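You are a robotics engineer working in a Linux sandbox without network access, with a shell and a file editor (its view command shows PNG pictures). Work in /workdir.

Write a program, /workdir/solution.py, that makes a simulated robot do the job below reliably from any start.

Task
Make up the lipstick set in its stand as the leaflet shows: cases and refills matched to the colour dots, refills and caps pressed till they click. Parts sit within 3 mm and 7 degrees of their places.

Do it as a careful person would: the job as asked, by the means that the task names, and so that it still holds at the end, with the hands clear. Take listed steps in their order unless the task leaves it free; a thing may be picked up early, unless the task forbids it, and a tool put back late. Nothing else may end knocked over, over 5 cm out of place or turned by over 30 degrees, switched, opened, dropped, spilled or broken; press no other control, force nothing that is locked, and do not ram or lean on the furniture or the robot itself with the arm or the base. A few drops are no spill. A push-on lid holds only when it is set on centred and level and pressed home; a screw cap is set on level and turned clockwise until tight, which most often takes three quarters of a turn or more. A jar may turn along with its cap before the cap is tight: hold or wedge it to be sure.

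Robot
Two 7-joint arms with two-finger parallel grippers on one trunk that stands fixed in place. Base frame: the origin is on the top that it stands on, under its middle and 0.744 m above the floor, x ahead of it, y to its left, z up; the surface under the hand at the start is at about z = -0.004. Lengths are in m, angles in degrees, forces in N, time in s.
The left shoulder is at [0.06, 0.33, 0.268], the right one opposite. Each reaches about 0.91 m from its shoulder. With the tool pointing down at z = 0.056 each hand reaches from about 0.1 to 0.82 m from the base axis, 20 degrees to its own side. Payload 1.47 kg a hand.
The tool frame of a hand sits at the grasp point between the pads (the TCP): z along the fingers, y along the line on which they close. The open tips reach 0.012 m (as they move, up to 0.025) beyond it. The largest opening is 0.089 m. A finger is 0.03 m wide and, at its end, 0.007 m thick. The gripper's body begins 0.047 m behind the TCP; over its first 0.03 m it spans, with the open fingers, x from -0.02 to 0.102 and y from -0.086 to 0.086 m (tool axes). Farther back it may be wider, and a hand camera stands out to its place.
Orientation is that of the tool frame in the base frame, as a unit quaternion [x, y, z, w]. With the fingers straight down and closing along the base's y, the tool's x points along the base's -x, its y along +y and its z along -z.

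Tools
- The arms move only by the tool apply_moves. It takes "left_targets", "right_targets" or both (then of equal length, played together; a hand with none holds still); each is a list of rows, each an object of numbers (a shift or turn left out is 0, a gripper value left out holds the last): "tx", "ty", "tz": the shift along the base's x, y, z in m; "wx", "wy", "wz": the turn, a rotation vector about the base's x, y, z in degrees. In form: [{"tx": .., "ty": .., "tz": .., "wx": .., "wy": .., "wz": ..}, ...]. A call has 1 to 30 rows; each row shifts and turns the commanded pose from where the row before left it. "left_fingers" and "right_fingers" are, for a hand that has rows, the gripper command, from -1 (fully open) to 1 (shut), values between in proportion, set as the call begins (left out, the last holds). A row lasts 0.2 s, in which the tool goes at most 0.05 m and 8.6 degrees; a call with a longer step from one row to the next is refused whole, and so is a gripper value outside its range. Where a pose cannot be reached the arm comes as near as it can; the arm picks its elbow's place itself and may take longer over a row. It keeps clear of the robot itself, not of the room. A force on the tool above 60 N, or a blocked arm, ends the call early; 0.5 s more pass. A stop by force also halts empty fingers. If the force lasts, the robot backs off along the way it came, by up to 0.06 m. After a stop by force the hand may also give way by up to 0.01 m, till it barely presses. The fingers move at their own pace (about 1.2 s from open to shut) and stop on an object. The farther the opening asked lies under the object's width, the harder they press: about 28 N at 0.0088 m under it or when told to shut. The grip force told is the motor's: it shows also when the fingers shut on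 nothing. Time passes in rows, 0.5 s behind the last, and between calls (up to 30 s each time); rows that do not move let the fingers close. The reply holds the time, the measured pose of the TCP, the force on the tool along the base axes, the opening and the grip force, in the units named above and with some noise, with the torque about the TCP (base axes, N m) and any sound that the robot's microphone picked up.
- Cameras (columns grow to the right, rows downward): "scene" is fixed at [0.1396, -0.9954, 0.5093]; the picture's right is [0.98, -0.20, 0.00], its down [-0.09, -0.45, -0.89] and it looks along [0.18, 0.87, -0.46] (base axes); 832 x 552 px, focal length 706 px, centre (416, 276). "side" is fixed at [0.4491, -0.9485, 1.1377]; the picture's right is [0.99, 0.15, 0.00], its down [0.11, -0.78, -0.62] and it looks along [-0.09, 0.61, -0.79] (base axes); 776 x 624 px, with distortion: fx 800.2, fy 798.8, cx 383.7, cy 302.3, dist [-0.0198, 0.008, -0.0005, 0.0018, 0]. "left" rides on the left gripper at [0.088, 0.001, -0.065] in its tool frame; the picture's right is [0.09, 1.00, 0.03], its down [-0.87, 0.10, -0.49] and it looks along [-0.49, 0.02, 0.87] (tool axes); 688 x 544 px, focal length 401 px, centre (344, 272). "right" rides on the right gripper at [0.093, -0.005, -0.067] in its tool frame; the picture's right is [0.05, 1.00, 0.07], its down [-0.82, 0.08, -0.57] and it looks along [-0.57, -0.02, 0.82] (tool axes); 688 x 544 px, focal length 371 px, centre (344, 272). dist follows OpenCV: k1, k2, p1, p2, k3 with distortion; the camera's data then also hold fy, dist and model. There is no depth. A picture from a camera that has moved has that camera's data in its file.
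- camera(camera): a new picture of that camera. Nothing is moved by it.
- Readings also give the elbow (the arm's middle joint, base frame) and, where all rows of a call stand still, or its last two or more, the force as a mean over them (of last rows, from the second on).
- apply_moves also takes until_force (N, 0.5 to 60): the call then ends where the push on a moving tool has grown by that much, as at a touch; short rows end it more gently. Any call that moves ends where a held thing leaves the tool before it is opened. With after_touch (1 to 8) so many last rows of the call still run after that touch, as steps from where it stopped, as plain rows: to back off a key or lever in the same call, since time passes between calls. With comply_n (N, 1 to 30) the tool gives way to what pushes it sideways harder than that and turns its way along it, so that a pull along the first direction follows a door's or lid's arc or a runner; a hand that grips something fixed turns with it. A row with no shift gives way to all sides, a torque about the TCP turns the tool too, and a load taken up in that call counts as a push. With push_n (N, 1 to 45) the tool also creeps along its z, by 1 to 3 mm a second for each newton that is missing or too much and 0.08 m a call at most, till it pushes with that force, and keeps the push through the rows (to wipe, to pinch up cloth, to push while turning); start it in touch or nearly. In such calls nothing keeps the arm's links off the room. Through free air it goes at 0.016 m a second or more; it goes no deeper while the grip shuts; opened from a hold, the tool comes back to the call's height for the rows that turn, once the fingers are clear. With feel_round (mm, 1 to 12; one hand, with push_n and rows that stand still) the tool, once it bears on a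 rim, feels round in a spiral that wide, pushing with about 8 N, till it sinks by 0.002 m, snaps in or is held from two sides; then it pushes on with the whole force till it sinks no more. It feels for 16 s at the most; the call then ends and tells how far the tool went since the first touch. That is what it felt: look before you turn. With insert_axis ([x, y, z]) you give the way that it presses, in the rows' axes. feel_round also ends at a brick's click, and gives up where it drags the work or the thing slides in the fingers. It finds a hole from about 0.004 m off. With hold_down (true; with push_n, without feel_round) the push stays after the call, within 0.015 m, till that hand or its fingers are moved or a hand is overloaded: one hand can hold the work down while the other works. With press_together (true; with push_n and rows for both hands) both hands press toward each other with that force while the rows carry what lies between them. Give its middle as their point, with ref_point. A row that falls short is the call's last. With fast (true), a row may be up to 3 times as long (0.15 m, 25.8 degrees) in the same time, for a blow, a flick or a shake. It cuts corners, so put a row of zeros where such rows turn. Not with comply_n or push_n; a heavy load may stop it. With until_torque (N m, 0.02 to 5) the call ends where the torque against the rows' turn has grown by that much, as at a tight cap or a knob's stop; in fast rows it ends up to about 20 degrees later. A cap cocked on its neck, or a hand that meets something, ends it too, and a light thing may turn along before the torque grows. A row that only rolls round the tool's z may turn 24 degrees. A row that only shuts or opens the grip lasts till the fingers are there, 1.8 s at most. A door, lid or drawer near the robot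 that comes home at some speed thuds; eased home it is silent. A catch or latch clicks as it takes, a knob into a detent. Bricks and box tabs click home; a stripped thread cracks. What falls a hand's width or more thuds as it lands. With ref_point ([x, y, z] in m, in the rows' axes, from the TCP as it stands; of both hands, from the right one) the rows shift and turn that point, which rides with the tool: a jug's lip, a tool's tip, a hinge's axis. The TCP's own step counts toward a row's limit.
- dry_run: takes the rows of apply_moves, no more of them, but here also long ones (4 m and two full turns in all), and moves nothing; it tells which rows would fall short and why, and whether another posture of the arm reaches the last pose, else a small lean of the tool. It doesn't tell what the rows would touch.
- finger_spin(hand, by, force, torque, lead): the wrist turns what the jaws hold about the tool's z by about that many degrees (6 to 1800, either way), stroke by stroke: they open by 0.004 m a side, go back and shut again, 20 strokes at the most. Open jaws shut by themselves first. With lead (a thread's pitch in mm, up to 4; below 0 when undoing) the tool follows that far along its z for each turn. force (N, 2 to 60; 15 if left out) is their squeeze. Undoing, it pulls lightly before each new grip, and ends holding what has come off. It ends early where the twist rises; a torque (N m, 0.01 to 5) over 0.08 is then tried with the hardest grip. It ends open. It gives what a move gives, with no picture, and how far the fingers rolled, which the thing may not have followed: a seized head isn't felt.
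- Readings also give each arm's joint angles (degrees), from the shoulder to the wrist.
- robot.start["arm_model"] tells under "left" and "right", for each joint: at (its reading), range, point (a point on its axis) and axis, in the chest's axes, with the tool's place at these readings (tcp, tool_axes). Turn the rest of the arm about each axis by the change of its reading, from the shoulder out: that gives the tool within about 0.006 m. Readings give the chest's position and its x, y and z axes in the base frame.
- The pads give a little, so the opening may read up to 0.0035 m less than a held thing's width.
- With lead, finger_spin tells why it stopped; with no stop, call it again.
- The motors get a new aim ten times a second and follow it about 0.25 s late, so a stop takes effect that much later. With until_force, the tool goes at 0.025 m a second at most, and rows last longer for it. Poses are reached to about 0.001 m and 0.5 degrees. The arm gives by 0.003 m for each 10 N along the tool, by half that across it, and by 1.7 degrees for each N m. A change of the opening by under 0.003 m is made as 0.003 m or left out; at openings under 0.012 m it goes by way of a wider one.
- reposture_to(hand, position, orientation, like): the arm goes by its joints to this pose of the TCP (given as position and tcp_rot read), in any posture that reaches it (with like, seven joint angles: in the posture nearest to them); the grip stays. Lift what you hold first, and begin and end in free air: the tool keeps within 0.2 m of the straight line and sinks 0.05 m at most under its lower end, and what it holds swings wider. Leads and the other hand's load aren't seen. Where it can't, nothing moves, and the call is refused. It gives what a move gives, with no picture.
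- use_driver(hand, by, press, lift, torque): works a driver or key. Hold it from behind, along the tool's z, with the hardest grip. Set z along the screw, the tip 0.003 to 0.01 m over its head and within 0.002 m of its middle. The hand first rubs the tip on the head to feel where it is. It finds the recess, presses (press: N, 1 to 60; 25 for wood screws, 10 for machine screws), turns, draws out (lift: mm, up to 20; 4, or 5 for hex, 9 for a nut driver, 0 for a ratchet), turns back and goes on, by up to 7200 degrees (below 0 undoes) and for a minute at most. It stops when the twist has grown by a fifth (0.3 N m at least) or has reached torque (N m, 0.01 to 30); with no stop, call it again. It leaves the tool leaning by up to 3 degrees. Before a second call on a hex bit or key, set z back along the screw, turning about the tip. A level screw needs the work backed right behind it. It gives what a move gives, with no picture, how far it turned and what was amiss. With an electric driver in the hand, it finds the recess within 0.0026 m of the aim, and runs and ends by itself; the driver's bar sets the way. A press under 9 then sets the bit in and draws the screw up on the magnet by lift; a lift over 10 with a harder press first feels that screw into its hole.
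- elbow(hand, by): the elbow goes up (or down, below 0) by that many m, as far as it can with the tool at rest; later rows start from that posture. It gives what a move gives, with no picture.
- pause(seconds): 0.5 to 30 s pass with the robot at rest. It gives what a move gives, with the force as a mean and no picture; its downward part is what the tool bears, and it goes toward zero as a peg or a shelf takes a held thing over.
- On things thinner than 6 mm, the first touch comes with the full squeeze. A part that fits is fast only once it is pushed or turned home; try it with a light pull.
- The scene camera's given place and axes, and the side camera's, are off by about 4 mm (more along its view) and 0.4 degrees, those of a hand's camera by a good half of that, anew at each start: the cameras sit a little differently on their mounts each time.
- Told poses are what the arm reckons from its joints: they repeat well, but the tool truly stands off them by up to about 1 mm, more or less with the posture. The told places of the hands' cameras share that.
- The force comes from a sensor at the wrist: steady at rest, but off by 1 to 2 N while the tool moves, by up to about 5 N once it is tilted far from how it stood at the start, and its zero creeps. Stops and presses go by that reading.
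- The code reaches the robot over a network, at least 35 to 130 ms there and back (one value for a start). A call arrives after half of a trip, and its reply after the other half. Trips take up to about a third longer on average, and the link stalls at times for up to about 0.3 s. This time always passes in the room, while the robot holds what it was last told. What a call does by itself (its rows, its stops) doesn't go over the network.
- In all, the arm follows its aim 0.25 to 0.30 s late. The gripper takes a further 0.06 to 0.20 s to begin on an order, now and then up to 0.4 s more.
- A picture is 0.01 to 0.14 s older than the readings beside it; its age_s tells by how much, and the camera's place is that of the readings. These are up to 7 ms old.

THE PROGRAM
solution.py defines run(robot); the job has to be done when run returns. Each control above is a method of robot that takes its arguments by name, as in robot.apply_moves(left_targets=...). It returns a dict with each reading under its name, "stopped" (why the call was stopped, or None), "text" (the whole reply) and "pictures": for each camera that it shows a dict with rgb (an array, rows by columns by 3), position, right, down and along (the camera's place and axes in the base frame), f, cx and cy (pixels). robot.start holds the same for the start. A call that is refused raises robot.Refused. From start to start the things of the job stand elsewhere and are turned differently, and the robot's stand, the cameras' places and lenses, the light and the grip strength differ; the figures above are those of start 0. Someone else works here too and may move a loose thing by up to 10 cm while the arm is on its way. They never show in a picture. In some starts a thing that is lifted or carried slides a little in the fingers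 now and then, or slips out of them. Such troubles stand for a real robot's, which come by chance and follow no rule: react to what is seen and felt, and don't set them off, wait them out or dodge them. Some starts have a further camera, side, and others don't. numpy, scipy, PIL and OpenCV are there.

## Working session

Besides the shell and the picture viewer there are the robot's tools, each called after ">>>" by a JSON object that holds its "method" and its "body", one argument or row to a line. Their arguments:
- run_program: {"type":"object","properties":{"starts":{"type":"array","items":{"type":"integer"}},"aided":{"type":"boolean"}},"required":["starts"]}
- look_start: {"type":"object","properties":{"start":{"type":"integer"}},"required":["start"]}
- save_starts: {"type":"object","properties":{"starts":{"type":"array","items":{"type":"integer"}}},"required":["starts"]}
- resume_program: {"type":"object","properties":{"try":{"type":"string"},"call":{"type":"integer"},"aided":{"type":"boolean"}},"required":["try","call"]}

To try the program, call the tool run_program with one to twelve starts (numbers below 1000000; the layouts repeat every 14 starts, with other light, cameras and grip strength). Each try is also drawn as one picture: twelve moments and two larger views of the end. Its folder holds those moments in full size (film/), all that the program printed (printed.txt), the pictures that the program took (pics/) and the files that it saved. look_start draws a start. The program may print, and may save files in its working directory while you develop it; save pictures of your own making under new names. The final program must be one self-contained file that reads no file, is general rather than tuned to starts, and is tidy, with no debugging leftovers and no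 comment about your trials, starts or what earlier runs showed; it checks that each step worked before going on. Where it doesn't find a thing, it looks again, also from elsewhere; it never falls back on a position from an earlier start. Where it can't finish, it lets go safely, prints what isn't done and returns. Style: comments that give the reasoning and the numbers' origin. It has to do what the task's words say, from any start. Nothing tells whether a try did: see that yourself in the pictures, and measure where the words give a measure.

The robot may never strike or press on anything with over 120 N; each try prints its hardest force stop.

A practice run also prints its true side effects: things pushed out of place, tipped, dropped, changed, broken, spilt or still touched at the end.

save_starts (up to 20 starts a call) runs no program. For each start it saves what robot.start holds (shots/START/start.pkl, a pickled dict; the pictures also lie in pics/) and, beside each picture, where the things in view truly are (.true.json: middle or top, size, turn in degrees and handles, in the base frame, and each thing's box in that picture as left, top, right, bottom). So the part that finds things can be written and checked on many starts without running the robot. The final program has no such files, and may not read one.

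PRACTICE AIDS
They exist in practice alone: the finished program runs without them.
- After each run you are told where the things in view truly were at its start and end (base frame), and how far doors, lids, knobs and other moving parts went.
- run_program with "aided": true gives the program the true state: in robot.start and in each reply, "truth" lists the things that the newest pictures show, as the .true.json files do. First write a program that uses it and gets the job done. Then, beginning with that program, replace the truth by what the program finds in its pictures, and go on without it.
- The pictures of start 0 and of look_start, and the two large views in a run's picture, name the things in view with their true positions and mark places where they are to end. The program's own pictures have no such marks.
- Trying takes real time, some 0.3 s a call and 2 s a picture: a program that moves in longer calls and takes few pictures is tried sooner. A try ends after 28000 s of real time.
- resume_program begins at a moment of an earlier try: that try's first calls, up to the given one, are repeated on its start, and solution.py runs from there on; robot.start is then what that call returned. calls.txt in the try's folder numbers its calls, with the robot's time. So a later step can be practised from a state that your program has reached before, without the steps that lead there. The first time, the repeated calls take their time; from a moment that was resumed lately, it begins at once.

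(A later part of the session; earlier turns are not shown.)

```bash
cd /workdir && wc -l src/* && cat runs/018_start3/printed.txt | head -50 && cat runs/018_start3/log.txt | cut -c1-260 | head -120
```

```text
  276 src/a_geometry.py
  158 src/b_things.py
  143 src/c_plan.py
  167 src/d_arm.py
  154 src/e_picture.py
   94 src/f1_stand.py
  243 src/f2_parts.py
  166 src/g_eyes.py
  110 src/h_grasps.py
  222 src/i_job.py
 1733 total
44 REFUSED reposture_to left [  66.  -36.  -41.  163.   59.   -3. -112.] it found no way there; nothing moved
45 REFUSED reposture_to left [  58.  -34.  -28.  163.   47.    7. -121.] it found no way there; nothing moved
46 REFUSED reposture_to left [  75.  -38.  -46.  163.   33.   11. -118.] it found no way there; nothing moved
47 REFUSED reposture_to left [  82.  -43.  -53.  162.   26.   15. -113.] it found no way there; nothing moved
Setback: reposture_to was refused: it found no way there; nothing moved.
48 REFUSED reposture_to left [  68.  -35.  -38.  163.   39.    8. -123.] it found no way there; nothing moved
49 REFUSED reposture_to left [  58.  -34.  -28.  163.   47.    7. -121.] it found no way there; nothing moved
50 REFUSED reposture_to left [  75.  -38.  -46.  163.   33.   11. -118.] it found no way there; nothing moved
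51 REFUSED reposture_to left [  82.  -43.  -53.  162.   26.   15. -113.] it found no way there; nothing moved
Setback: reposture_to was refused: it found no way there; nothing moved.
52 REFUSED reposture_to left [  68.  -35.  -38.  163.   39.    8. -123.] it found no way there; nothing moved
53 REFUSED reposture_to left [  58.  -34.  -28.  163.   47.    7. -121.] it found no way there; nothing moved
54 REFUSED reposture_to left [  75.  -38.  -46.  163.   33.   11. -118.] it found no way there; nothing moved
55 REFUSED reposture_to left [  82.  -43.  -53.  162.   26.   15. -113.] it found no way there; nothing moved
Setback: reposture_to was refused: it found no way there; nothing moved.
56 REFUSED reposture_to left [  68.  -35.  -38.  163.   39.    8. -123.] it found no way there; nothing moved
57 REFUSED reposture_to left [  58.  -34.  -28.  163.   47.    7. -121.] it found no way there; nothing moved
58 REFUSED reposture_to left [  75.  -38.  -46.  163.   33.   11. -118.] it found no way there; nothing moved
59 REFUSED reposture_to left [  82.  -43.  -53.  162.   26.   15. -113.] it found no way there; nothing moved
Setback: reposture_to was refused: it found no way there; nothing moved.
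60 REFUSED reposture_to left [  68.  -35.  -38.  163.   39.    8. -123.] it found no way there; nothing moved
61 REFUSED reposture_to left [  58.  -34.  -28.  163.   47.    7. -121.] it found no way there; nothing moved
62 REFUSED reposture_to left [  75.  -38.  -46.  163.   33.   11. -118.] it found no way there; nothing moved
63 REFUSED reposture_to left [  82.  -43.  -53.  162.   26.   15. -113.] it found no way there; nothing moved
Setback: reposture_to was refused: it found no way there; nothing moved.
64 REFUSED reposture_to left [  68.  -35.  -38.  163.   39.    8. -123.] it found no way there; nothing moved
65 REFUSED reposture_to left [  58.  -34.  -28.  163.   47.    7. -121.] it found no way there; nothing moved
66 REFUSED reposture_to left [  75.  -38.  -46.  163.   33.   11. -118.] it found no way there; nothing moved
67 REFUSED reposture_to left [  82.  -43.  -53.  162.   26.   15. -113.] it found no way there; nothing moved
Setback: reposture_to was refused: it found no way there; nothing moved.
68 REFUSED reposture_to left [  68.  -35.  -38.  163.   39.    8. -123.] it found no way there; nothing moved
69 REFUSED reposture_to left [  58.  -34.  -28.  163.   47.    7. -121.] it found no way there; nothing moved
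70 REFUSED reposture_to left [  75.  -38.  -46.  163.   33.   11. -118.] it found no way there; nothing moved
71 REFUSED reposture_to left [  82.  -43.  -53.  162.   26.   15. -113.] it found no way there; nothing moved
Setback: reposture_to was refused: it found no way there; nothing moved.
72 REFUSED reposture_to left [  68.  -35.  -38.  163.   39.    8. -123.] it found no way there; nothing moved
73 REFUSED reposture_to left [  58.  -34.  -28.  163.   47.    7. -121.] it found no way there; nothing moved
74 REFUSED reposture_to left [  75.  -38.  -46.  163.   33.   11. -118.] it found no way there; nothing moved
75 REFUSED reposture_to left [  82.  -43.  -53.  162.   26.   15. -113.] it found no way there; nothing moved
Setback: reposture_to was refused: it found no way there; nothing moved.
Traceback (most recent call last):
  File "solution.py", line 1808, in run
    try: job.run()
         ~~~~~~~^^
  File "solution.py", line 1729, in run
    self.fill(kind)
    ~~~~~~~~~^^^^^^
  File "solution.py", line 1714, in fill
    self.deliver(arm, socket)
    ~~~~~~~~~~~~^^^^^^^^^^^^^
1 repos r 4.0 [0 0 0] {} -> [329.6  -1.1 247.5] F [0.3, -2.0, -0.3] w 0.0887 
2 camera right find_blocks
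3 repos l 7.6 [0 0 0] {} -> [337.3 538.4 183.6] F [-0.2, 0.0, 0.0] w 0.0887 
4 repos l 10.7 [0 0 0] {} -> [332.4 251.  105.3] F [-0.2, 0.2, -0.3] w 0.0887 
5 camera left find_blocks
6 repos l 12.8 [0 0 0] {} -> [254.7 160.7 105.3] F [-0.1, 0.3, -0.3] w 0.0887 
7 camera left find_blocks
8 repos l 14.6 [0 0 0] {} -> [445.7 333.5 249.1] F [0.2, 0.1, 0.0] w 0.0887 
9 repos r 16.2 [0 0 0] {} -> [342.8 177.1 104.8] F [-0.6, -1.9, 0.7] w 0.0887 
10 camera right find_blocks
11 repos r 17.9 [0 0 0] {} -> [280.2 120.8 105.3] F [0.7, -1.9, -0.1] w 0.0887 
12 camera right find_blocks
[1-12] find_blocks Stand(foot=array([ 0.2684,  0.1631, -0.0096]), yaw=np.float64(-2.2823162539659543), size=array([0.2147, 0.0654, 0.0243])) Block(foot=array([ 0.2936, -0.0629, -0.0096]), yaw=np.float64(1.7678247240555751), size=array([0.205, 0.042, 0.015])) [
13 repos r 23.2 [0 0 0] {} -> [329.8  -1.5 237.6] F [0.7, -1.7, 0.3] w 0.0887 
14 camera right gather
15 repos r 30.8 [0 0 0] {} -> [ 481.7 -190.4  237.7] F [1.5, 0.3, -0.5] w 0.0887 
16 camera right gather
17 repos l 33.7 [0 0 0] {} -> [290.9 464.  238.6] F [-0.3, 0.2, 0.1] w 0.0887 
18 camera left gather
19 repos r 41.4 [0 0 0] {} -> [  56.4 -145.5  237.9] F [1.6, -1.3, -0.9] w 0.0887 
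20 camera right gather
21 repos l 47.5 [0 0 0] {} -> [127.1 564.9 151.3] F [0.0, 0.3, 0.0] w 0.0887 
22 repos r 48.8 [0 0 0] {} -> [ 70.7 -37.1 263.4] F [-0.1, -1.6, -0.3] w 0.0887 
23 repos r 50.5 [0 0 0] {} -> [ 54.2 123.9 237.8] F [-0.6, -1.8, 0.7] w 0.0887 
24 camera right gather
25 repos l 53.9 [0 0 0] {} -> [457.5 609.9 238.7] F [0.2, 0.4, 0.4] w 0.0887 
26 camera left gather
27 repos r 56.5 [0 0 0] {} -> [231.2  90.8 240.5] F [-2.0, -1.3, 1.7] w 0.0887 
28 repos l 58.8 [0 0 0] {} -> [410.1 350.4 157. ] F [-0.1, -0.1, -0.1] w 0.0887 
29 camera left gather
30 repos l 62.1 [0 0 0] {} -> [358.3 486.4 156.3] F [-0.3, -0.2, -0.1] w 0.0887 
31 camera left gather
[13-31] gather case [(array([0.418, 0.424]), array([ 0.62, -0.3 ])), (array([0.392, 0.583]), array([0.79, 0.49])), (array([0.313, 0.547]), array([ 1.24, -0.08])), (array([0.222, 0.39 ]), array([ 0.5 , -0.46]))] 13s
32 apply l 65.4 [0 0 0] {'left_fingers': 0.2} -> [358.4 486.5 156.3] F [-0.3, -0.2, -0.1] w 0.036 
33 repos l 67.6 [0 0 0] {} -> [500.  450.4 282.7] F [0.1, 0.1, -0.1] w 0.036 
34 repos l 69.8 [0 0 0] {} -> [220.8 389.6 100.3] F [-0.1, -0.2, -0.1] w 0.036 
35 dry_run  take
36 camera left take
37 apply l 71.7 [-0.9 -1.   0.6] {} -> [220.6 388.7 101.5] F [0.0, 0.0, 0.1] w 0.036 
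38 apply l 74.8 [ -0.6  -0.1 -59.6] {'until_force': 5.0} -> [219.5 388.7  41.3] F [0.0, 0.2, -0.3] w 0.036 
39 apply l 76.0 [ 0.4 -0.1 -5.4] {'until_force': 4.0} -> [219.7 388.8  36. ] F [0.1, 0.0, 0.1] w 0.036 
40 apply l 77.5 [0 0 0] {'left_fingers': 1.0} -> [219.7 388.8  35.9] F [0.2, 0.3, 0.1] w 0.0192 
41 apply l 79.3 [ 0.2 -0.2 65. ] {} -> [219.4 388.5 101.1] F [0.0, 0.0, -0.2] w 0.0192 
[32-41] take case [0.2199 0.3886 0.01  ] left 1s
42 repos r 81.9 [0 0 0] {} -> [373.4 -53.3 214.6] F [-2.0, -0.7, 1.6] w 0.0887 
43 repos l 83.6 [0 0 0] {} -> [406.7 347.8 140.3] F [0.3, 0.1, 0.0] w 0.0192 
[42-47] insert left EXC 1s
[48-51] insert left EXC 0s
[52-55] insert left EXC 0s
[56-59] insert left EXC 0s
[60-63] insert left EXC 0s
[64-67] insert left EXC 0s
[68-71] insert left EXC 0s
[72-75] insert left EXC 0s
```

```bash
cd /workdir && cat src/a_geometry.py src/b_things.py src/c_plan.py
```

```text
"""Make up the lipstick set in the leaflet's order: cases, refills, caps, brush.

The hand cameras find everything. A part that stands upright is taken from above and
put straight in. A part that lies is taken from above by its foot and passed to the
other hand, which grips its head along the axis: so every insertion is a straight push
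down. All lengths are in m, angles in radians unless a name says otherwise.
"""
import copy
import itertools
from collections import Counter
from dataclasses import dataclass, field, replace

import cv2
import numpy as np
from scipy import ndimage
from scipy.optimize import linear_sum_assignment
from scipy.spatial.distance import cdist
from scipy.spatial.transform import Rotation

# --------------------------------------------------------------------------- geometry

X, Y, Z = np.eye(3)
DEG = np.pi / 180
TOOL_DOWN = np.diag([-1., 1., -1.])
HANDS = ('left', 'right')
OTHER = {'left': 'right', 'right': 'left'}
NO_SPHERES = np.zeros((0, 4))
RANDOM = np.random.default_rng(0)


class Setback(Exception):
    """A step did not work out; the caller looks again and tries another way."""


def unit(v):
    return v / np.maximum(np.linalg.norm(v, axis=-1, keepdims=True), 1e-12)


def length(v):
    return np.linalg.norm(v, axis=-1)


def turn(axis, angle):
    """Rotation matrices about coordinate axis 0, 1 or 2."""
    angle = np.asarray(angle, float)
    i, j = (axis + 1) % 3, (axis + 2) % 3
    R = np.zeros(angle.shape + (3, 3))
    R[..., axis, axis] = 1
    R[..., i, i] = R[..., j, j] = np.cos(angle)
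    R[..., j, i] = np.sin(angle)
    R[..., i, j] = -R[..., j, i]
    return R


def heading(angle):
    return turn(2, angle)[..., 0]


def grid(*ranges):
    """Every combination of the given values, one to a row."""
    return np.stack(np.meshgrid(*ranges, indexing='ij'), -1).reshape(-1, len(ranges))


def frame(z, y):
    """The orientation with this z axis and with its y axis as near to y as can be."""
    x = unit(np.cross(y, z))
    return np.stack([x, np.cross(unit(z), x), unit(z) + 0 * x], -1)


def rotation_between(R_from, R_to):
    return Rotation.from_matrix(R_to @ R_from.T).as_rotvec()


def beads(start, end, radius):
    """Spheres (x, y, z, radius) strung closely enough to stand for a capsule."""
    count = int(np.ceil(length(np.subtract(end, start)) / (1.1 * radius))) + 1
    return np.c_[np.linspace(start, end, count), np.full(count, radius)]


def with_radii(centres, radii):
    return np.concatenate([centres, np.broadcast_to(radii[:, None], centres.shape[:-1] + (1,))], -1)


def placed(spheres, p, R):
    """Spheres given in a frame, for one or many poses p, R of that frame."""
    return with_radii(spheres[:, :3] @ np.swapaxes(R, -1, -2) + p[..., None, :], spheres[:, 3])


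def gaps_to(spheres, others):
    """Each sphere's gap to the nearest of the others."""
    gaps = (cdist(spheres.reshape(-1, 4)[:, :3], others[:, :3]) - others[:, 3]).min(1, initial=9)
    return gaps.reshape(spheres.shape[:-1]) - spheres[..., 3]


def climb(score, start, spread, rounds=14, count=160):
    """The values near 'start' that score best, and their score: each round draws round the best of the last."""
    middle, shape = np.array(start, float), np.diag(spread)
    for _ in range(rounds):
        draws = middle + RANDOM.normal(size=(count, len(shape))) @ shape
        best = draws[np.argsort(-score(draws))[:count // 8]]
        middle, shape = best.mean(0), (best - middle) / np.sqrt(len(best))
    return middle, score(middle[None])[0]


# --------------------------------------------------------------------------- the robot

# The right arm with all joints at zero, from its shoulder; this is robot.start's
# arm_model turned back to zero. Its axes are z and y in turn. The left arm is its
# mirror image and reads the same angles.
SHOULDER = np.array([0.06, -0.33, 0.268])
JOINT_POINTS = np.array([[0, 0, 0], [0, 0, 0], [0, 0, .293], [.0525, 0, .293],
                         [-.025, 0, .6355], [-.025, 0, .6355], [-.101, 0, .7325]])
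TCP_AT_ZERO = np.array([-.101, 0, .8823])
TOOL_AT_ZERO = np.diag([-1., -1., 1.])
JOINT_RANGE = DEG * np.array([[-175, 175], [-116, 118], [-175, 175], [-3, 181],
                              [-175, 175], [-95, 178], [-175, 175]])
MIRROR = {'right': np.array([1., 1., 1.]), 'left': np.array([1., -1., 1.])}
FULL_OPENING = 0.089
PAD_HALF_WIDTH = 0.016

# Capsules (link, from, to, radius) that follow the arm's outline in the fixed cameras.
ARM_CAPSULES = [
    (0, (0, 0, -.25), (0, 0, -.1), .050), (0, (0, 0, -.05), (0, 0, 0), .052),
    (1, (0, -.015, 0), (0, .075, 0), .052),
    (2, (0, .08, .03), (0, .08, .125), .045), (2, (0, .04, .125), (0, .04, .125), .048),
    (2, (0, 0, .125), (0, 0, .22), .048),
    (3, (.026, .01, .257), (.026, .01, .257), .048),
    (3, (.0525, .02, .293), (.0525, -.065, .293), .048),
    (4, (.027, -.075, .325), (-.025, -.075, .39), .040),
    (4, (-.025, -.04, .39), (-.025, -.04, .39), .045),
    (4, (-.025, 0, .395), (-.025, 0, .49), .045),
    (5, (-.025, -.04, .53), (-.025, -.04, .53), .033),
    (5, (-.025, -.07, .565), (-.025, -.07, .6), .033),
    (5, (-.025, -.055, .6355), (-.025, .01, .6355), .043),
    (6, (-.063, 0, .6355), (-.063, 0, .6355), .043),
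    (6, (-.101, 0, .63), (-.101, 0, .72), .043)]
ARM_SPHERES = np.vstack([beads(a, b, r) for _, a, b, r in ARM_CAPSULES])
ARM_LINKS = np.concatenate([[k] * len(beads(a, b, r)) for k, a, b, r in ARM_CAPSULES])
# The camera mast between the arms, and the plugs behind the arms' feet.
MAST_SPHERES = np.vstack([
    beads((0, 0, 0), (0, 0, .04), .054), beads((-.1, 0, .105), (.05, 0, .105), .028),
    beads((-.02, 0, .13), (-.155, 0, .65), .03), beads((-.155, 0, .7), (-.13, 0, .81), .06),
    [(-.01, .33, .04, .035), (-.01, -.33, .04, .035)]])
# dry_run tells that the robot keeps 16 mm from its links, and out of a zone at their feet.
LINK_GUARD = .016
FOOT_GUARDS = np.vstack([beads((.081, y, .055), (.072, y, .1), .066) for y in (.33, -.33)])


def link_frames(q):
    """Rotation and shift of each link of the right arm, for postures q (..., 7)."""
    R = np.broadcast_to(np.eye(3), q.shape[:-1] + (3, 3))
    t = np.broadcast_to(SHOULDER, q.shape[:-1] + (3,))
    frames = [(R, t)]
    for i, point in enumerate(JOINT_POINTS):
        turned = R @ turn(2 - i % 2, q[..., i])
        R, t = turned, t + (R - turned) @ point
        frames.append((R, t))
    return frames


def link_spheres(hand, q, guard=0.):
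    centres = np.concatenate([ARM_SPHERES[ARM_LINKS == k, :3] @ np.swapaxes(R, -1, -2) + t[..., None, :]
                              for k, (R, t) in enumerate(link_frames(q))], -2)
    return with_radii(centres * MIRROR[hand], ARM_SPHERES[:, 3] + guard)


def tool_pose(hand, q):
    R, t = link_frames(q)[7]
    m = MIRROR[hand]
    return (R @ TCP_AT_ZERO + t) * m, R @ TOOL_AT_ZERO * np.outer(m, m)


def jacobian(hand, q):
    """Shift (rows 0-2) and turn (rows 3-5) of the tool for each joint's turn."""
    frames = link_frames(q)
    tcp = frames[7][0] @ TCP_AT_ZERO + frames[7][1]
    axes = np.array([R[:, 2 - i % 2] for i, (R, _) in enumerate(frames[:7])])
    points = np.array([R @ p + t for p, (R, t) in zip(JOINT_POINTS, frames)])
    m = MIRROR[hand]
    return np.c_[np.cross(axes, tcp - points) * m, axes * m * m[1]].T


def give(hand, q):
    """Shift and turn of the tool for each newton that pushes it up.

    The joints' stiffness (N m a radian) is fitted to the readings under a push of 50 N;
    the 0.3 mm on top is the robot's own figure.
    """
    J = jacobian(hand, q)
    return (J / [1150, 1150, 770, 770, 770, 600, 600]) @ J[2] + np.r_[.0003 * Z, 0, 0, 0]


def joint_room(q):
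    """How far the joint nearest to its stop can still turn."""
    return np.minimum(q - JOINT_RANGE[:, 0], JOINT_RANGE[:, 1] - q).min(-1)


def postures(hand, p, R):
    """All postures that put the tool at p, R, with the last joint taken in 5 degree steps.

    That joint fixes the wrist's centre, whose distance from the shoulder fixes the
    elbow's bend; the other angles follow in two times two ways.
    """
    m = MIRROR[hand]
    q7 = np.arange(-165, 166, 5) * DEG
    R6 = (R * np.outer(m, m)) @ TOOL_AT_ZERO @ turn(2, -q7)
    wrist = p * m - SHOULDER + R6 @ (JOINT_POINTS[5] - TCP_AT_ZERO)
    upper, fore = JOINT_POINTS[3], JOINT_POINTS[4] - JOINT_POINTS[3]
    a, b = length(upper), length(fore)
    found = []
    with np.errstate(invalid='ignore'):
        q4 = np.arccos(upper @ fore / (a * b)) + np.arccos(
            (length(wrist) ** 2 - a * a - b * b) / (2 * a * b))
        s4 = (-turn(1, -q4) @ upper - fore).T       # the shoulder as link 4 sees it
        s6 = -np.einsum('nji,nj->in', R6, wrist)    # and as link 6 does
        for flip, side in itertools.product((1, -1), repeat=2):
            q6 = flip * np.arccos(s4[2] / np.hypot(s6[0], s6[2])) - np.arctan2(s6[0], s6[2])
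            q5 = np.arctan2(0, s4[0]) - np.arctan2(s6[1], np.cos(q6) * s6[0] + np.sin(q6) * s6[2])
            R3 = R6 @ turn(1, -q6) @ turn(2, -q5) @ turn(1, -q4)
            found.append(np.c_[np.arctan2(side * R3[:, 1, 2], side * R3[:, 0, 2]),
                               side * np.arccos(R3[:, 2, 2]),
                               np.arctan2(side * R3[:, 2, 1], -side * R3[:, 2, 0]), q4, q5, q6, q7])
        middle = JOINT_RANGE.mean(1)
        q = (np.vstack(found) - middle + np.pi) % (2 * np.pi) - np.pi + middle
        return q[joint_room(q) > 3 * DEG]


def follow_line(hand, q, p, R):
    """Postures along a straight tool move, with the least joint motion as the robot does it.

    Gives None where the line cannot be followed.
    """
    p0, R0 = tool_pose(hand, q)
    swing = rotation_between(R0, R)
    path = [q]
    for t in np.linspace(0, 1, int(max(length(p - p0) / .008, length(swing) / .06)) + 2)[1:]:
        for _ in range(2):
            at, facing = tool_pose(hand, q)
            error = np.r_[p0 + t * (p - p0) - at,
                          rotation_between(facing, Rotation.from_rotvec(t * swing).as_matrix() @ R0)]
            J = jacobian(hand, q)
            q = q + J.T @ np.linalg.solve(J @ J.T + 1e-5 * np.eye(6), error)
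        if joint_room(q) < DEG or length(error) > .003 or np.abs(q - path[-1]).max() > .2:
            return None
        path.append(q)


def tip_reach(opening):
    """How far the fingertips stand past the TCP; they swing on links 55 mm long."""
    return np.sqrt(.055 ** 2 - (opening / 2 - .009) ** 2) - .030


def pad_corners(opening):
    """The pad on the tool's +y side; it is 32 mm wide, 39 mm long and 6.5 mm thick."""
    return grid((-PAD_HALF_WIDTH, PAD_HALF_WIDTH), (0, .0065), (-.039, 0)) + [0, opening / 2, tip_reach(opening)]


def hand_spheres(opening):
    """The gripper in its tool frame, as measured with the other hand's camera."""
    tip, y = tip_reach(opening), opening / 2
    finger = np.array(
        [(x, y + .0033, tip - .0033, .0033) for x in np.linspace(-.0127, .0127, 5)]      # pad
        + [(x, y + .0033, tip - z, .0033) for x in (-.0127, .0127) for z in (.011, .019, .027, .035)]
        + [(0, y + .007, tip - z, .007) for z in (.015, .025, .035)]                     # its rib
        + [(x, y + .011, tip - .048, .010) for x in (-.007, .007)]                       # knuckle
        + [(0, .5 * y + .016, -.038, .013), (0, y + .028, tip - .058, .010),             # links
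           (0, .8 * y + .043, tip - .071, .013)])
    body = ([(x, s, -.066, .021) for x in (-.007, .014) for s in (-.033, 0, .033)]
            + [(.002, -.018, -.095, .035), (.002, .018, -.095, .035), (0, 0, -.13, .045),
               (-.04, 0, -.093, .023), (-.04, 0, -.112, .023),                           # box
               (.052, 0, -.111, .013), (.073, 0, -.095, .013), (.097, 0, -.078, .026)])  # camera
    return np.vstack([finger, finger * [1, -1, 1, 1], body])




# --------------------------------------------------------------------------- the things

# Sizes were measured in the hand cameras' pictures and hold for a stand 0.22 m long.
# All things of the set scale with the stand, whose length is measured at every start.

@dataclass(frozen=True)
class Kind:
    name: str
    zones: tuple    # (upper end, radius, surface) of each cylinder, from the foot up
    stands: bool    # whether it is laid out on its foot
    gold: float     # height of the middle of its largest gold band
    seat: float     # height of the foot over the stand's top when the part is home
    mouth: float    # height there of the rim that it has to pass
    hold: float     # height over the foot at which the fingertips end when it is put in


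CASE = Kind('case', ((.026, .0100, 'colour'), (.0283, .0100, 'gold'), (.0402, .0082, 'gold')),
            stands=True, gold=.033, seat=-.0154, mouth=0, hold=.021)
REFILL = Kind('refill', ((.0214, .0064, 'gold'), (.0296, .0064, 'colour'), (.0337, .0064, 'gold'),
                         (.046, .0054, 'colour')),
              stands=False, gold=.011, seat=.0060, mouth=.0246, hold=.025)
CAP = Kind('cap', ((.0043, .0108, 'gold'), (.0455, .0107, 'clear')),
           stands=False, gold=.003, seat=.0130, mouth=.0246, hold=.024)
BRUSH = Kind('brush', ((.057, .0056, 'black'), (.068, .0053, 'gold'), (.079, .0038, 'gold'),
                       (.0905, .002, 'any')),
             stands=True, gold=.067, seat=-.0154, mouth=0, hold=.040)
KINDS = (CASE, REFILL, CAP, BRUSH)      # in the leaflet's order

STAND_SIZE = np.array([.220, .067, .0249])
SOCKETS = np.array([(x, .008, STAND_SIZE[2]) for x in (-.084, -.041, .002, .045, .088)])
DOTS = SOCKETS[:4] - .028 * Y
HOLDER_SIZE = np.array([.210, .043, .0154])
HOLES = np.array([(x, 0, .005) for x in (-.084, -.042, 0, .042, .084)])     # their floors
EASEL_SIZE = np.array([.185, .403, .255])
# The table stands in a corner, with a wall just behind its far and its left edge.
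TABLE_SIZE = np.array([.825, 1.255, 0])
WALL_GAP = .01
# The plate under each arm, level with the base frame, and the arm's flange on it.
FOOT_PLATE = np.array([.170, .128, .02])
FLANGES = np.vstack([np.c_[(SHOULDER * [1, 1, 0] + .053 * heading(np.arange(24) * 15 * DEG)) * m,
                           np.full(24, .010)] for m in MIRROR.values()])


@dataclass(eq=False)
class Part:
    """A case, refill, cap or brush; the axis points from the foot to the head."""
    kind: Kind
    foot: np.ndarray
    axis: np.ndarray
    scale: float
    tints: list = field(default_factory=list)       # (slant, tint) of each look at its colour

    @property
    def height(self):
        return self.kind.zones[-1][0] * self.scale

    @property
    def width(self):
        return 2 * self.kind.zones[0][1] * self.scale

    @property
    def middle(self):
        return self.at(self.height / 2)

    @property
    def tint(self):
        """A glossy side seen at a glance mirrors the table, so the squarest looks count most."""
        slants, tints = zip(*self.tints or [(1, (0, 0))])
        return np.average(tints, 0, np.sin(slants) ** 12)

    def at(self, height):
        return self.foot + height * self.axis

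    def moved(self, p, R):
        return replace(self, foot=R @ self.foot + p, axis=R @ self.axis)

    def seen_from(self, p, R):
        return self.moved(-R.T @ p, R.T)

    def spheres(self):
        return beads(self.at(self.width / 3), self.at(self.height - self.width / 3), .53 * self.width)


@dataclass
class Block:
    """A box that stands level: the middle of its underside, its turn and its size."""
    foot: np.ndarray
    yaw: float
    size: np.ndarray

    def to_world(self, local):
        return self.foot + np.asarray(local) @ turn(2, self.yaw).T

    def to_local(self, points):
        return (points - self.foot) @ turn(2, self.yaw)

    def corners(self, margin=0.):
        return self.to_world(grid((-.5, .5), (-.5, .5), (0, 1)) * (self.size + [2 * margin, 2 * margin, 0]))

    def inset(self, points):
        """How far points lie inside the outline seen from above."""
        return (self.size[:2] / 2 - np.abs(self.to_local(points)[..., :2])).min(-1)

    def distance(self, points):
        over = np.abs(self.to_local(points) - Z * self.size[2] / 2) - self.size / 2
        return length(np.maximum(over, 0)) + np.minimum(over.max(-1), 0)


class Stand(Block):
    @property
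    def scale(self):
        return self.size[0] / STAND_SIZE[0]

    def over_socket(self, socket, height=0.):
        return self.to_world((SOCKETS[socket] + height * Z) * self.scale)

    def home(self, kind, socket):
        return Part(kind, self.over_socket(socket, kind.seat), Z, self.scale)


class Easel(Block):
    """The leaflet: a board that leans from the near lower edge to the far upper one."""

    def corners(self, margin=0.):
        wedge = np.array([(x, y, z) for x, z in ((-.5, 0), (.5, 0), (.5, 1), (.4, 1)) for y in (-.5, .5)])
        return self.to_world(wedge * (self.size + [2 * margin, 2 * margin, margin]))

    def distance(self, points):
        board = unit(np.array([-self.size[2], 0, self.size[0]]))
        return np.maximum(super().distance(points), (self.to_local(points) - Z * self.size[2] / 2) @ board)


@dataclass
class Room:
    """All that is known of the surroundings."""
    table: Block = None
    easel: Easel = None
    stand: Stand = None
    holder: Block = None
    scale: float = 1.
    colours: np.ndarray = None                      # the tints of the four dots
    loose: list = field(default_factory=list)
    seated: list = field(default_factory=list)      # (kind, socket)

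    @property
    def level(self):
        return self.table.foot[2]

    def blocks(self):
        plates = [Block(SHOULDER * m * [1, 1, 0] - [.007, 0, FOOT_PLATE[2] + .001], 0, FOOT_PLATE)
                  for m in MIRROR.values()]
        return plates + [block for block in (self.stand, self.holder) if block]

    def parts(self):
        return self.loose + [self.stand.home(*place) for place in self.seated]


# --------------------------------------------------------------------------- planning

# About how far a turn of each joint by one radian moves the arm.
LEVERS = np.array([.5, .5, .35, .35, .2, .25, .08])
# The gaps to the table, walls, leaflet, things and the rest of the robot are kept apart,
# for the tool and for the links; last comes the arm's gap to itself. DOUBT is how wrong
# each may be (the links add the play of the elbow); ROOMY is wanted on top in transit.
DOUBT = np.array([.0005, .010, .004, .001, .002, .01, .015, .012, .01, .002, LINK_GUARD])
ROOMY = np.array([.070, .040, .030, .025, .030, .06, .030, .030, .03, .030, .012])


def plain(hand, q):
    """Whether a posture is fit to pause in: tool low and downward, wrist bent and well out.

    reposture_to only takes a posture near the one asked. With a straight wrist, or with
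    the upper arm leaning far back, the nearest that it finds may be quite another.
    """
    p, R = tool_pose(hand, q)
    wrist = p - .2 * R[..., 2] - SHOULDER * MIRROR[hand]
    return ((p[..., 2] < .5) & (p[..., 0] > 0) & (R[..., 2, 2] < 0) & (length(wrist[..., :2]) > .15)
            & (np.abs(q[..., 5]) > 15 * DEG) & (q[..., 1] > -52 * DEG))


@dataclass
class Way:
    """Straight tool moves from pose to pose, with the postures that they pass through."""
    cost: float
    poses: list
    postures: np.ndarray


class Space:
    """Where one arm can go with its fingers at one opening."""

    def __init__(self, room, hand, opening, avoid=NO_SPHERES, load=None, without=()):
        self.room, self.hand = room, hand
        self.tool = np.vstack([hand_spheres(opening), load.spheres() if load else NO_SPHERES])
        self.parts = np.vstack([FLANGES] + [part.spheres() for part in room.parts() if not any(
            length((part.foot - point)[:2]) < .004 for point in without)])
        other_foot = link_spheres(OTHER[hand], np.zeros(7), LINK_GUARD)[ARM_LINKS == 0]
        self.robot = np.vstack([MAST_SPHERES, FOOT_GUARDS, other_foot, avoid])

    def _gaps_of(self, spheres):
        room, centres = self.room, spheres[..., :3]
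        local = room.table.to_local(centres)
        table, walls, easel, blocks = np.array([
            local[..., 2], (room.table.size / 2 - local)[..., :2].min(-1) + WALL_GAP,
            room.easel.distance(centres),
            np.min([block.distance(centres) for block in room.blocks()], 0)]) - spheres[..., 3]
        return np.stack([table, walls, easel, np.minimum(blocks, gaps_to(spheres, self.parts)),
                         gaps_to(spheres, self.robot)], -1).min(-2)

    def tool_gaps(self, p, R):
        return self._gaps_of(placed(self.tool, p, R)) - DOUBT[:5]

    def gaps(self, q):
        """The eleven gaps for each of the postures q; all are positive where it is free."""
        tool, links = placed(self.tool, *tool_pose(self.hand, q)), link_spheres(self.hand, q)
        own = np.min([(length(a[:, :, None, :3] - b[:, None, :, :3]) - a[:, :, None, 3] - b[:, None, :, 3]).min((1, 2))
                      for a, b in ((tool[:, self.tool[:, 3] > .005], links[:, ARM_LINKS < 6]),
                                   (links[:, ARM_LINKS > 4], links[:, ARM_LINKS < 3]))], 0)
        return np.c_[self._gaps_of(tool), self._gaps_of(links[:, ARM_LINKS > 0]), own] - DOUBT

    def ways(self, q_now, options):
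        """The ways to run through one of the options (cost, poses), roughly the best first."""
        ranked = []
        for cost, poses in options:
            points = np.vstack([np.linspace(a[0], b[0], 7) for a, b in zip(poses, poses[1:] + poses[-1:])])
            gaps = self.tool_gaps(points, poses[-1][1]).min(0)
            if gaps.min() > 0:
                # A gap that shrinks to nothing weighs as much as a metre of travel.
                cost += np.exp(-gaps[1:] / [.015, .008, .003, .008]).sum()
                q = postures(self.hand, *poses[-1])
                # Stops, a straight elbow or wrist, leaning back and twisting make moves unsure.
                poor = (np.exp(-joint_room(q) / (8 * DEG)) + np.exp((35 * DEG - q[:, 3]) / (10 * DEG))
                        + np.exp(-np.abs(q[:, 5]) / (15 * DEG)) + 2 * np.maximum(-50 * DEG - q[:, 1], 0)
                        + .08 * q[:, 2] ** 2 + .04 * q[:, 4] ** 2)
                ranked += [(c, poses, posture) for c, posture in
                           zip(cost + poor + .4 * length((q - q_now) * LEVERS), q)]
        ranked.sort(key=lambda entry: entry[0])
        tries = Counter()
        for first in range(0, len(ranked), 250):
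            batch = ranked[first:first + 250]
            gaps = self.gaps(np.array([entry[2] for entry in batch]))[:, 5:]
            costs = np.array([entry[0] for entry in batch]) + np.exp(-np.maximum(gaps, 0) / .015).sum(1)
            for i in np.argsort(costs):
                _, poses, q = batch[i]
                if gaps[i].min() > 0 and tries[id(poses)] < 6:
                    tries[id(poses)] += 1
                    path = self.follow(q, poses[-2::-1])
                    if path is not None:
                        yield Way(costs[i], poses, path[::-1])

    def follow(self, q, poses):
        """The postures on straight moves from q through the poses, or None if they aren't free."""
        path = q[None]
        for pose in poses:
            line = follow_line(self.hand, path[-1], *pose)
            if line is None or self.gaps(line[1:]).min() < 0:
                return None
            path = np.vstack([path, line])
        return path

    def route(self, start, goal):
        """Postures to pass on straight joint moves; two random trees grow till they meet."""
        ends = np.array([start, goal])
        end_gaps = self.gaps(ends)
        if end_gaps[1].min() < 0:
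            raise Setback(f'something is in the way of the {self.hand} arm')

        def free(a, b):
            q = np.linspace(a, b, int(np.abs(b - a) @ LEVERS / .02) + 2)
            # Where an end is tight, the gap only has to widen with the distance from it.
            away = np.maximum(length((q - ends[:, None]) * LEVERS) - .04, 0)[..., None]
            need = np.minimum(share * ROOMY, (np.minimum(end_gaps * .7, end_gaps - .001)[:, None]
                                              + .25 * share * away).min(0))
            return all((self.gaps(q[i::4]) >= need[i::4]).all() for i in range(min(4, len(q))))

        for share, draws in ((1, 150), (.5, 400), (.2, 1000)):
            path = [start, goal] if free(start, goal) else None
            trees = [[[start]], [[goal]]]
            for draw in range(draws):
                if path:
                    break
                aim = np.clip(start + RANDOM.random() * (goal - start) + RANDOM.normal(size=7)
                              * RANDOM.uniform(.1, .4 + min(draw / 60, 1.5)), *(JOINT_RANGE + [.08, -.08]).T)
                mine, theirs = trees[draw % 2], trees[1 - draw % 2]
                branch = min(mine, key=lambda b: length((b[-1] - aim) * LEVERS))
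                q = branch[-1] + (aim - branch[-1]) * min(1, .25 / length((aim - branch[-1]) * LEVERS))
                if plain(self.hand, q) and free(branch[-1], q):
                    mine.append(branch + [q])
                    facing = min(theirs, key=lambda b: length((b[-1] - q) * LEVERS))
                    if free(q, facing[-1]):
                        path = (mine[-1] + facing[::-1])[::-1 if draw % 2 else 1]
            if path:
                short, i = [], 0
                while i < len(path) - 1:
                    i = next(j for j in range(len(path) - 1, i, -1) if j == i + 1 or free(path[i], path[j]))
                    short.append(path[i])
                return short
        raise Setback(f'no free route for the {self.hand} arm')
```

```bash
cd /workdir && cat src/d_arm.py src/h_grasps.py
```

```text
# --------------------------------------------------------------------------- the arms

TOUCH = 4.      # N; twice the force reading's error on the move


class Slipped(Setback):
    """The fingers no longer hold their part."""


class Arm:
    """One arm: its readings and its moves. Both arms share one dict of readings."""

    def __init__(self, robot, hand, readings, room):
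        self.robot, self.hand, self.readings, self.room = robot, hand, readings, room
        self.other = None
        self.load = None                    # the part in the fingers, in the tool frame
        shot = readings['pictures'][hand]   # the camera's pose and its error, in the tool frame too
        self.camera_place = (shot['position'] - self.p) @ self.R
        self.camera_axes = np.array([shot['right'], shot['down'], shot['along']]) @ self.R
        self.camera_error = find_camera_error(Picture(shot), self.p, self.R, self.opening)
        self.camera_white = np.zeros(2)     # shared with its pictures, and set once the stand is seen

    def _reading(self, name):
        return np.asarray(self.readings[f'{self.hand}_{name}'], float)

    q = property(lambda self: self._reading('joint angles') * DEG)
    p = property(lambda self: self._reading('position'))
    R = property(lambda self: Rotation.from_quat(self._reading('tcp_rot')).as_matrix())
    force = property(lambda self: self._reading('contact_force'))
    opening = property(lambda self: float(self._reading('grip_width')))
    carried = property(lambda self: self.load.moved(self.p, self.R))

    def spheres(self, q=None, guard=LINK_GUARD):
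        """The arm as it stands, or all that it fills in the given postures."""
        tool = np.vstack([hand_spheres(self.opening), self.load.spheres() if self.load else NO_SPHERES])
        pose = (self.p, self.R) if q is None else tool_pose(self.hand, q)
        return np.concatenate([link_spheres(self.hand, self.q if q is None else q, guard),
                               placed(tool, *pose)], -2).reshape(-1, 4)

    def call(self, control, **arguments):
        """Run a control of the robot and tell whether it was stopped on the way."""
        try:
            self.readings.update(getattr(self.robot, control)(**arguments))
        except self.robot.Refused as refusal:
            raise Setback(f'{control} was refused: {refusal}') from refusal
        for arm in (self, self.other):
            if arm.load and arm.opening < .4 * arm.load.width:
                lost, arm.load = arm.carried, None
                raise Slipped(f'the {lost.kind.name} slipped out of the {arm.hand} hand', lost)
        return bool(self.readings['stopped'])

    def rows(self, shift, swing=(0, 0, 0), step=.025):
        """Equal rows for a straight move; a call takes 30, each of 8.6 degrees at most."""
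        count = int(np.clip(np.ceil(max(length(shift) / step, length(swing) / (6 * DEG))), 1, 27))
        row = np.r_[shift, np.divide(swing, DEG)] / count
        return [dict(zip(('tx', 'ty', 'tz', 'wx', 'wy', 'wz'), row.tolist()))] * count

    def play(self, rows, **options):
        return self.call('apply_moves', **{f'{self.hand}_targets': rows}, **options)

    def shift(self, shift, swing=(0, 0, 0), step=.025, **options):
        return self.play(self.rows(shift, swing, step), **options)

    def move(self, p, R, step=.025, **options):
        return self.shift(p - self.p, rotation_between(self.R, R), step, **options)

    def can_move(self, p, R):
        reply = self.robot.dry_run(**{f'{self.hand}_targets': self.rows(p - self.p, rotation_between(self.R, R))})
        return 'fall short' not in reply['text']

    def approach(self, p, R):
        """A straight move that ends at any touch; tells whether it arrived.

        It halts 6 mm short, so that the last bit can make up for the arm's lag.
        """
        short = p + .006 * unit(self.p - p)
        return not (self.move(short, R, step=.005, until_force=TOUCH + 1) or self.move(p, R, step=.002, until_force=TOUCH))

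    def unload(self):
        """Rise till the tool no longer presses down."""
        if self.force[2] > 2:
            self.shift((self.force[2] - 1) * give(self.hand, self.q)[2] * Z)

    def set_opening(self, opening):
        if abs(opening - self.opening) > .002:
            command = float(np.clip(1 - 2 * opening / FULL_OPENING, -1, 1))
            self.play([{}, {}], **{f'{self.hand}_fingers': command})

    def grip(self, part):
        """Shut the fingers on a part; the opening tells whether it is between them."""
        opening = self.opening
        self.set_opening(0)
        if abs(self.opening - part.width) > .003:
            self.set_opening(opening)
            raise Setback(f'the fingers missed the {part.kind.name}')
        held = part.seen_from(self.p, self.R)
        axis = unit(held.axis * [1, 0, 1])
        self.load = replace(held, foot=held.middle * [1, 0, 1] - axis * held.height / 2, axis=axis)

    def release(self, opening):
        self.load = None
        self.set_opening(opening)

    def travel(self, goal):
        """Go to a posture by a free route, in legs short enough for the robot to take as given."""
        for _ in range(4):
            space = Space(self.room, self.hand, self.opening, self.other.spheres(), self.load)
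            legs = space.route(self.q, goal)
            while legs:
                line = np.linspace(self.q, legs[0], 9)
                points = tool_pose(self.hand, line)[0]
                # reposture_to lets the tool stray by 0.2 m and sink by 0.05 m; half is used.
                if (length(points - np.linspace(points[0], points[-1], 9)).max() > .1
                        or points[[0, -1], 2].min() - points[:, 2].min() > .025):
                    legs.insert(0, line[4])
                    continue
                q = legs.pop(0)
                p, R = tool_pose(self.hand, q)
                if self.call('reposture_to', hand=self.hand, position=p.tolist(), like=(q / DEG).tolist(),
                             orientation=Rotation.from_matrix(R).as_quat().tolist()):
                    raise Setback(f'the {self.hand} arm was stopped: {self.readings["stopped"]}')
                if length(link_spheres(self.hand, q) - link_spheres(self.hand, self.q)).max() > .04:
                    break
            else:
                return
        raise Setback(f'the {self.hand} arm does not take the posture asked')

    def give_way(self, spheres, gap=.025):
        """Draw back, by the least move, till the arm is well clear of these spheres."""
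        if gaps_to(self.spheres()[(ARM_LINKS < 2).sum():], spheres).min() > gap:
            return
        space = Space(self.room, self.hand, self.opening, self.other.spheres(), self.load)
        q = self.q + RANDOM.normal(size=(6000, 7)) * RANDOM.uniform(.1, 1, (6000, 1)) * [1, .7, .4, .7, .4, .5, .3]
        q = q[(joint_room(q) > 5 * DEG) & plain(self.hand, q) & (tool_pose(self.hand, q)[0][:, 2] > .15)]
        q = q[np.argsort(length((q - self.q) * LEVERS) + .1 * q[:, 2] ** 2)]
        for share in (1, .5, .1):
            for batch in np.array_split(q, 20):
                batch = batch[(space.gaps(batch) > share * ROOMY).all(1)]
                for posture in batch:
                    if gaps_to(self.spheres(posture)[(ARM_LINKS < 2).sum():], spheres).min() > share * (3 * gap + LINK_GUARD) - LINK_GUARD:
                        return self.travel(posture)

    def enter(self, ways, keep_free=NO_SPHERES, other_stays=False):
        """Go to the beginning of the first of these ways that the robot can take, and give that way."""
        failed, trouble = [], Setback(f'no free pose for the {self.hand} arm')
        for way in ways:
            if any(length((way.postures[0] - q) * LEVERS) < .15 for q in failed):
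                continue
            try:
                if not other_stays:
                    self.other.give_way(np.vstack([keep_free, self.spheres(np.vstack([
                        .3 * self.q + .7 * way.postures[0], way.postures[[0, -1]]]))]))
                    if gaps_to(self.spheres(way.postures, guard=0), self.other.spheres()).min() < 0:
                        raise Setback(f'the {self.other.hand} arm cannot make room')
                self.travel(way.postures[0])
                if len(way.poses) == 1 or self.can_move(*way.poses[-1]):
                    return way
            except Slipped:
                raise
            except Setback as setback:
                trouble = setback
            failed.append(way.postures[0])
            if len(failed) == 4:
                break
        raise trouble


# --------------------------------------------------------------------------- tool poses

LIFT = .065     # a straight lift this long clears everything on the table but the brush


def upright(part):
    return abs(part.axis[2]) > .7


def grasps(part, lean, height, across=None, skew=0.):
    """Options to take a loose part at this height over its foot.

    The tool leans in the plane of its pads. 'across' is where on the fingertips' edge the
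    part is taken, from the middle toward the lower corner. A lying part may be taken
    askew: the shutting fingers swing it into line.
    """
    tips = part.at(height)
    if upright(part):
        yaws = np.arange(0, 360, 15) * DEG
        # So near the lower corner that this dips by 2.5 mm only and will clear the stand.
        usual = PAD_HALF_WIDTH - .0025 / max(np.sin(abs(lean)), .0025 / PAD_HALF_WIDTH)
    else:
        yaws = np.arctan2(part.axis[1], part.axis[0]) + skew + np.array([0, np.pi])
        # The tips reach well past the axis, but stay 2 mm over the table.
        tips = tips - Z * min(part.width / 2 - .002, .006)
        usual = PAD_HALF_WIDTH * (lean != 0)
    across = (usual if across is None else across) * (-1 if lean < 0 else 1)
    options = []
    for R in turn(2, yaws) @ TOOL_DOWN @ turn(1, lean):
        p = tips + R @ [across, 0, -tip_reach(part.width)]
        back = Z if part.kind is BRUSH else -R[:, 2]
        options.append(((abs(lean) + 2 * abs(skew)) / (25 * DEG), [(p + LIFT * back, R), (p, R)]))
    return options


def ready_grasps(part):
    """Grasps from which a part can go straight in, or straight to the other hand."""
    if upright(part):
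        return [option for lean in np.array([0, 15, -15, 30, -30]) * DEG
                for option in grasps(part, lean, part.kind.hold * part.scale)]
    return grasps(part, 0, 0)


def makeshift_grasps(part):
    """Grasps good enough to get a part out of a tight place."""
    leans = np.array([0, 10, 20, 30, 45, 60, -10, -20, -30]) * DEG
    if upright(part):
        return [option for lean in leans for across in (None, -.008)
                for option in grasps(part, lean, part.kind.hold * part.scale, across)]
    # The soft tip of a refill or the brush is left alone.
    firm = part.kind.zones[-2 if part.kind in (REFILL, BRUSH) else -1][0] * part.scale
    return [(cost + abs(share - .5), poses) for lean in leans for skew in np.array([0, 15, -15, 30, -30]) * DEG
            for share in ((.2, .5, .8) if lean else (0, .5, 1))
            for cost, poses in grasps(part, lean, share * firm, skew=skew)]


def pose_for(load, foot, axis, across):
    """The tool pose that brings a held part there, with the fingers closing along 'across'."""
    R = frame(axis, across) @ frame(load.axis, Y).T
    return foot - R @ load.foot, R


def from_above(pose, height=LIFT):
    return [(pose[0] + height * Z, pose[1]), pose]


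def held_by_head(part):
    return replace(part, foot=Z * (tip_reach(part.width) + part.kind.hold * part.scale), axis=-Z)


def insertions(stand, load, socket):
    """Options to put a held part in; best with the camera over the dots, where nothing hides them."""
    home = stand.home(load.kind, socket)
    return [(.25 * (1 + np.sin(yaw)) + .5 * (abs(np.sin(yaw)) < .45),
             from_above(pose_for(load, home.foot, Z, -heading(stand.yaw + yaw + 90 * DEG)), max(LIFT, load.height - .005)))
            for yaw in np.arange(0, 360, 15) * DEG]




def offerings(load, hand):
    """Options to hold a part out between the arms, its head toward the other hand."""
    options = []
    for x, y, z, bearing, rise in grid((.24, .30, .36), (-.06, .02, .10), (.13, .19, .27), (70, 90, 110), (0, 25, 45, 60)):
        place, axis = MIRROR[OTHER[hand]] * np.array([(x, y, z), turn(2, -bearing * DEG) @ turn(1, -rise * DEG) @ X])
        for across in (np.cross(Z, axis), np.cross(axis, Z)):
            p, R = pose_for(load, place, axis, across)
            # Best with both tools pointing downward alike, and low, where a part has not far to fall.
            if R[2, 2] < .05:
                options.append((2 * abs(R[2, 2] + axis[2]) + 5 * z + 2 * abs(y - .02), [(p, R)]))
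    return options


def receptions(part, giver_R):
    """Options to take a part by its head, with the fingers crossed over those that hold it."""
    poses = [pose_for(held_by_head(part), part.foot, part.axis, side * giver_R[:, 1]) for side in (1, -1)]
    return [(0, [(p + (part.height - part.kind.hold + .02) * part.axis, R), (p, R)]) for p, R in poses]


def resting_places(room, p, R, part):
    """Options to put a part down in the open, as it was picked up with the tool at p, R."""
    spots = grid(np.arange(.2, .45, .025), np.arange(-.4, .41, .025), [part.middle[2]])
    things = np.vstack([MAST_SPHERES, FOOT_GUARDS] + [other.spheres() for other in room.loose])
    clear = np.min([block.distance(spots) for block in room.blocks()] + [
        -room.easel.inset(spots) - .03, room.table.inset(spots), gaps_to(with_radii(spots, np.zeros(1)), things)], 0)
    costs = 25 * np.maximum(.08 - clear, 0) + 2 * length(spots - .3 * X) + length(spots - part.middle)
    return [(costs[i], from_above((spots[i] + spin @ (p - part.middle), spin @ R)))
            for i in np.argsort(costs)[:30:2] for spin in turn(2, np.arange(0, 360, 45) * DEG)]
```

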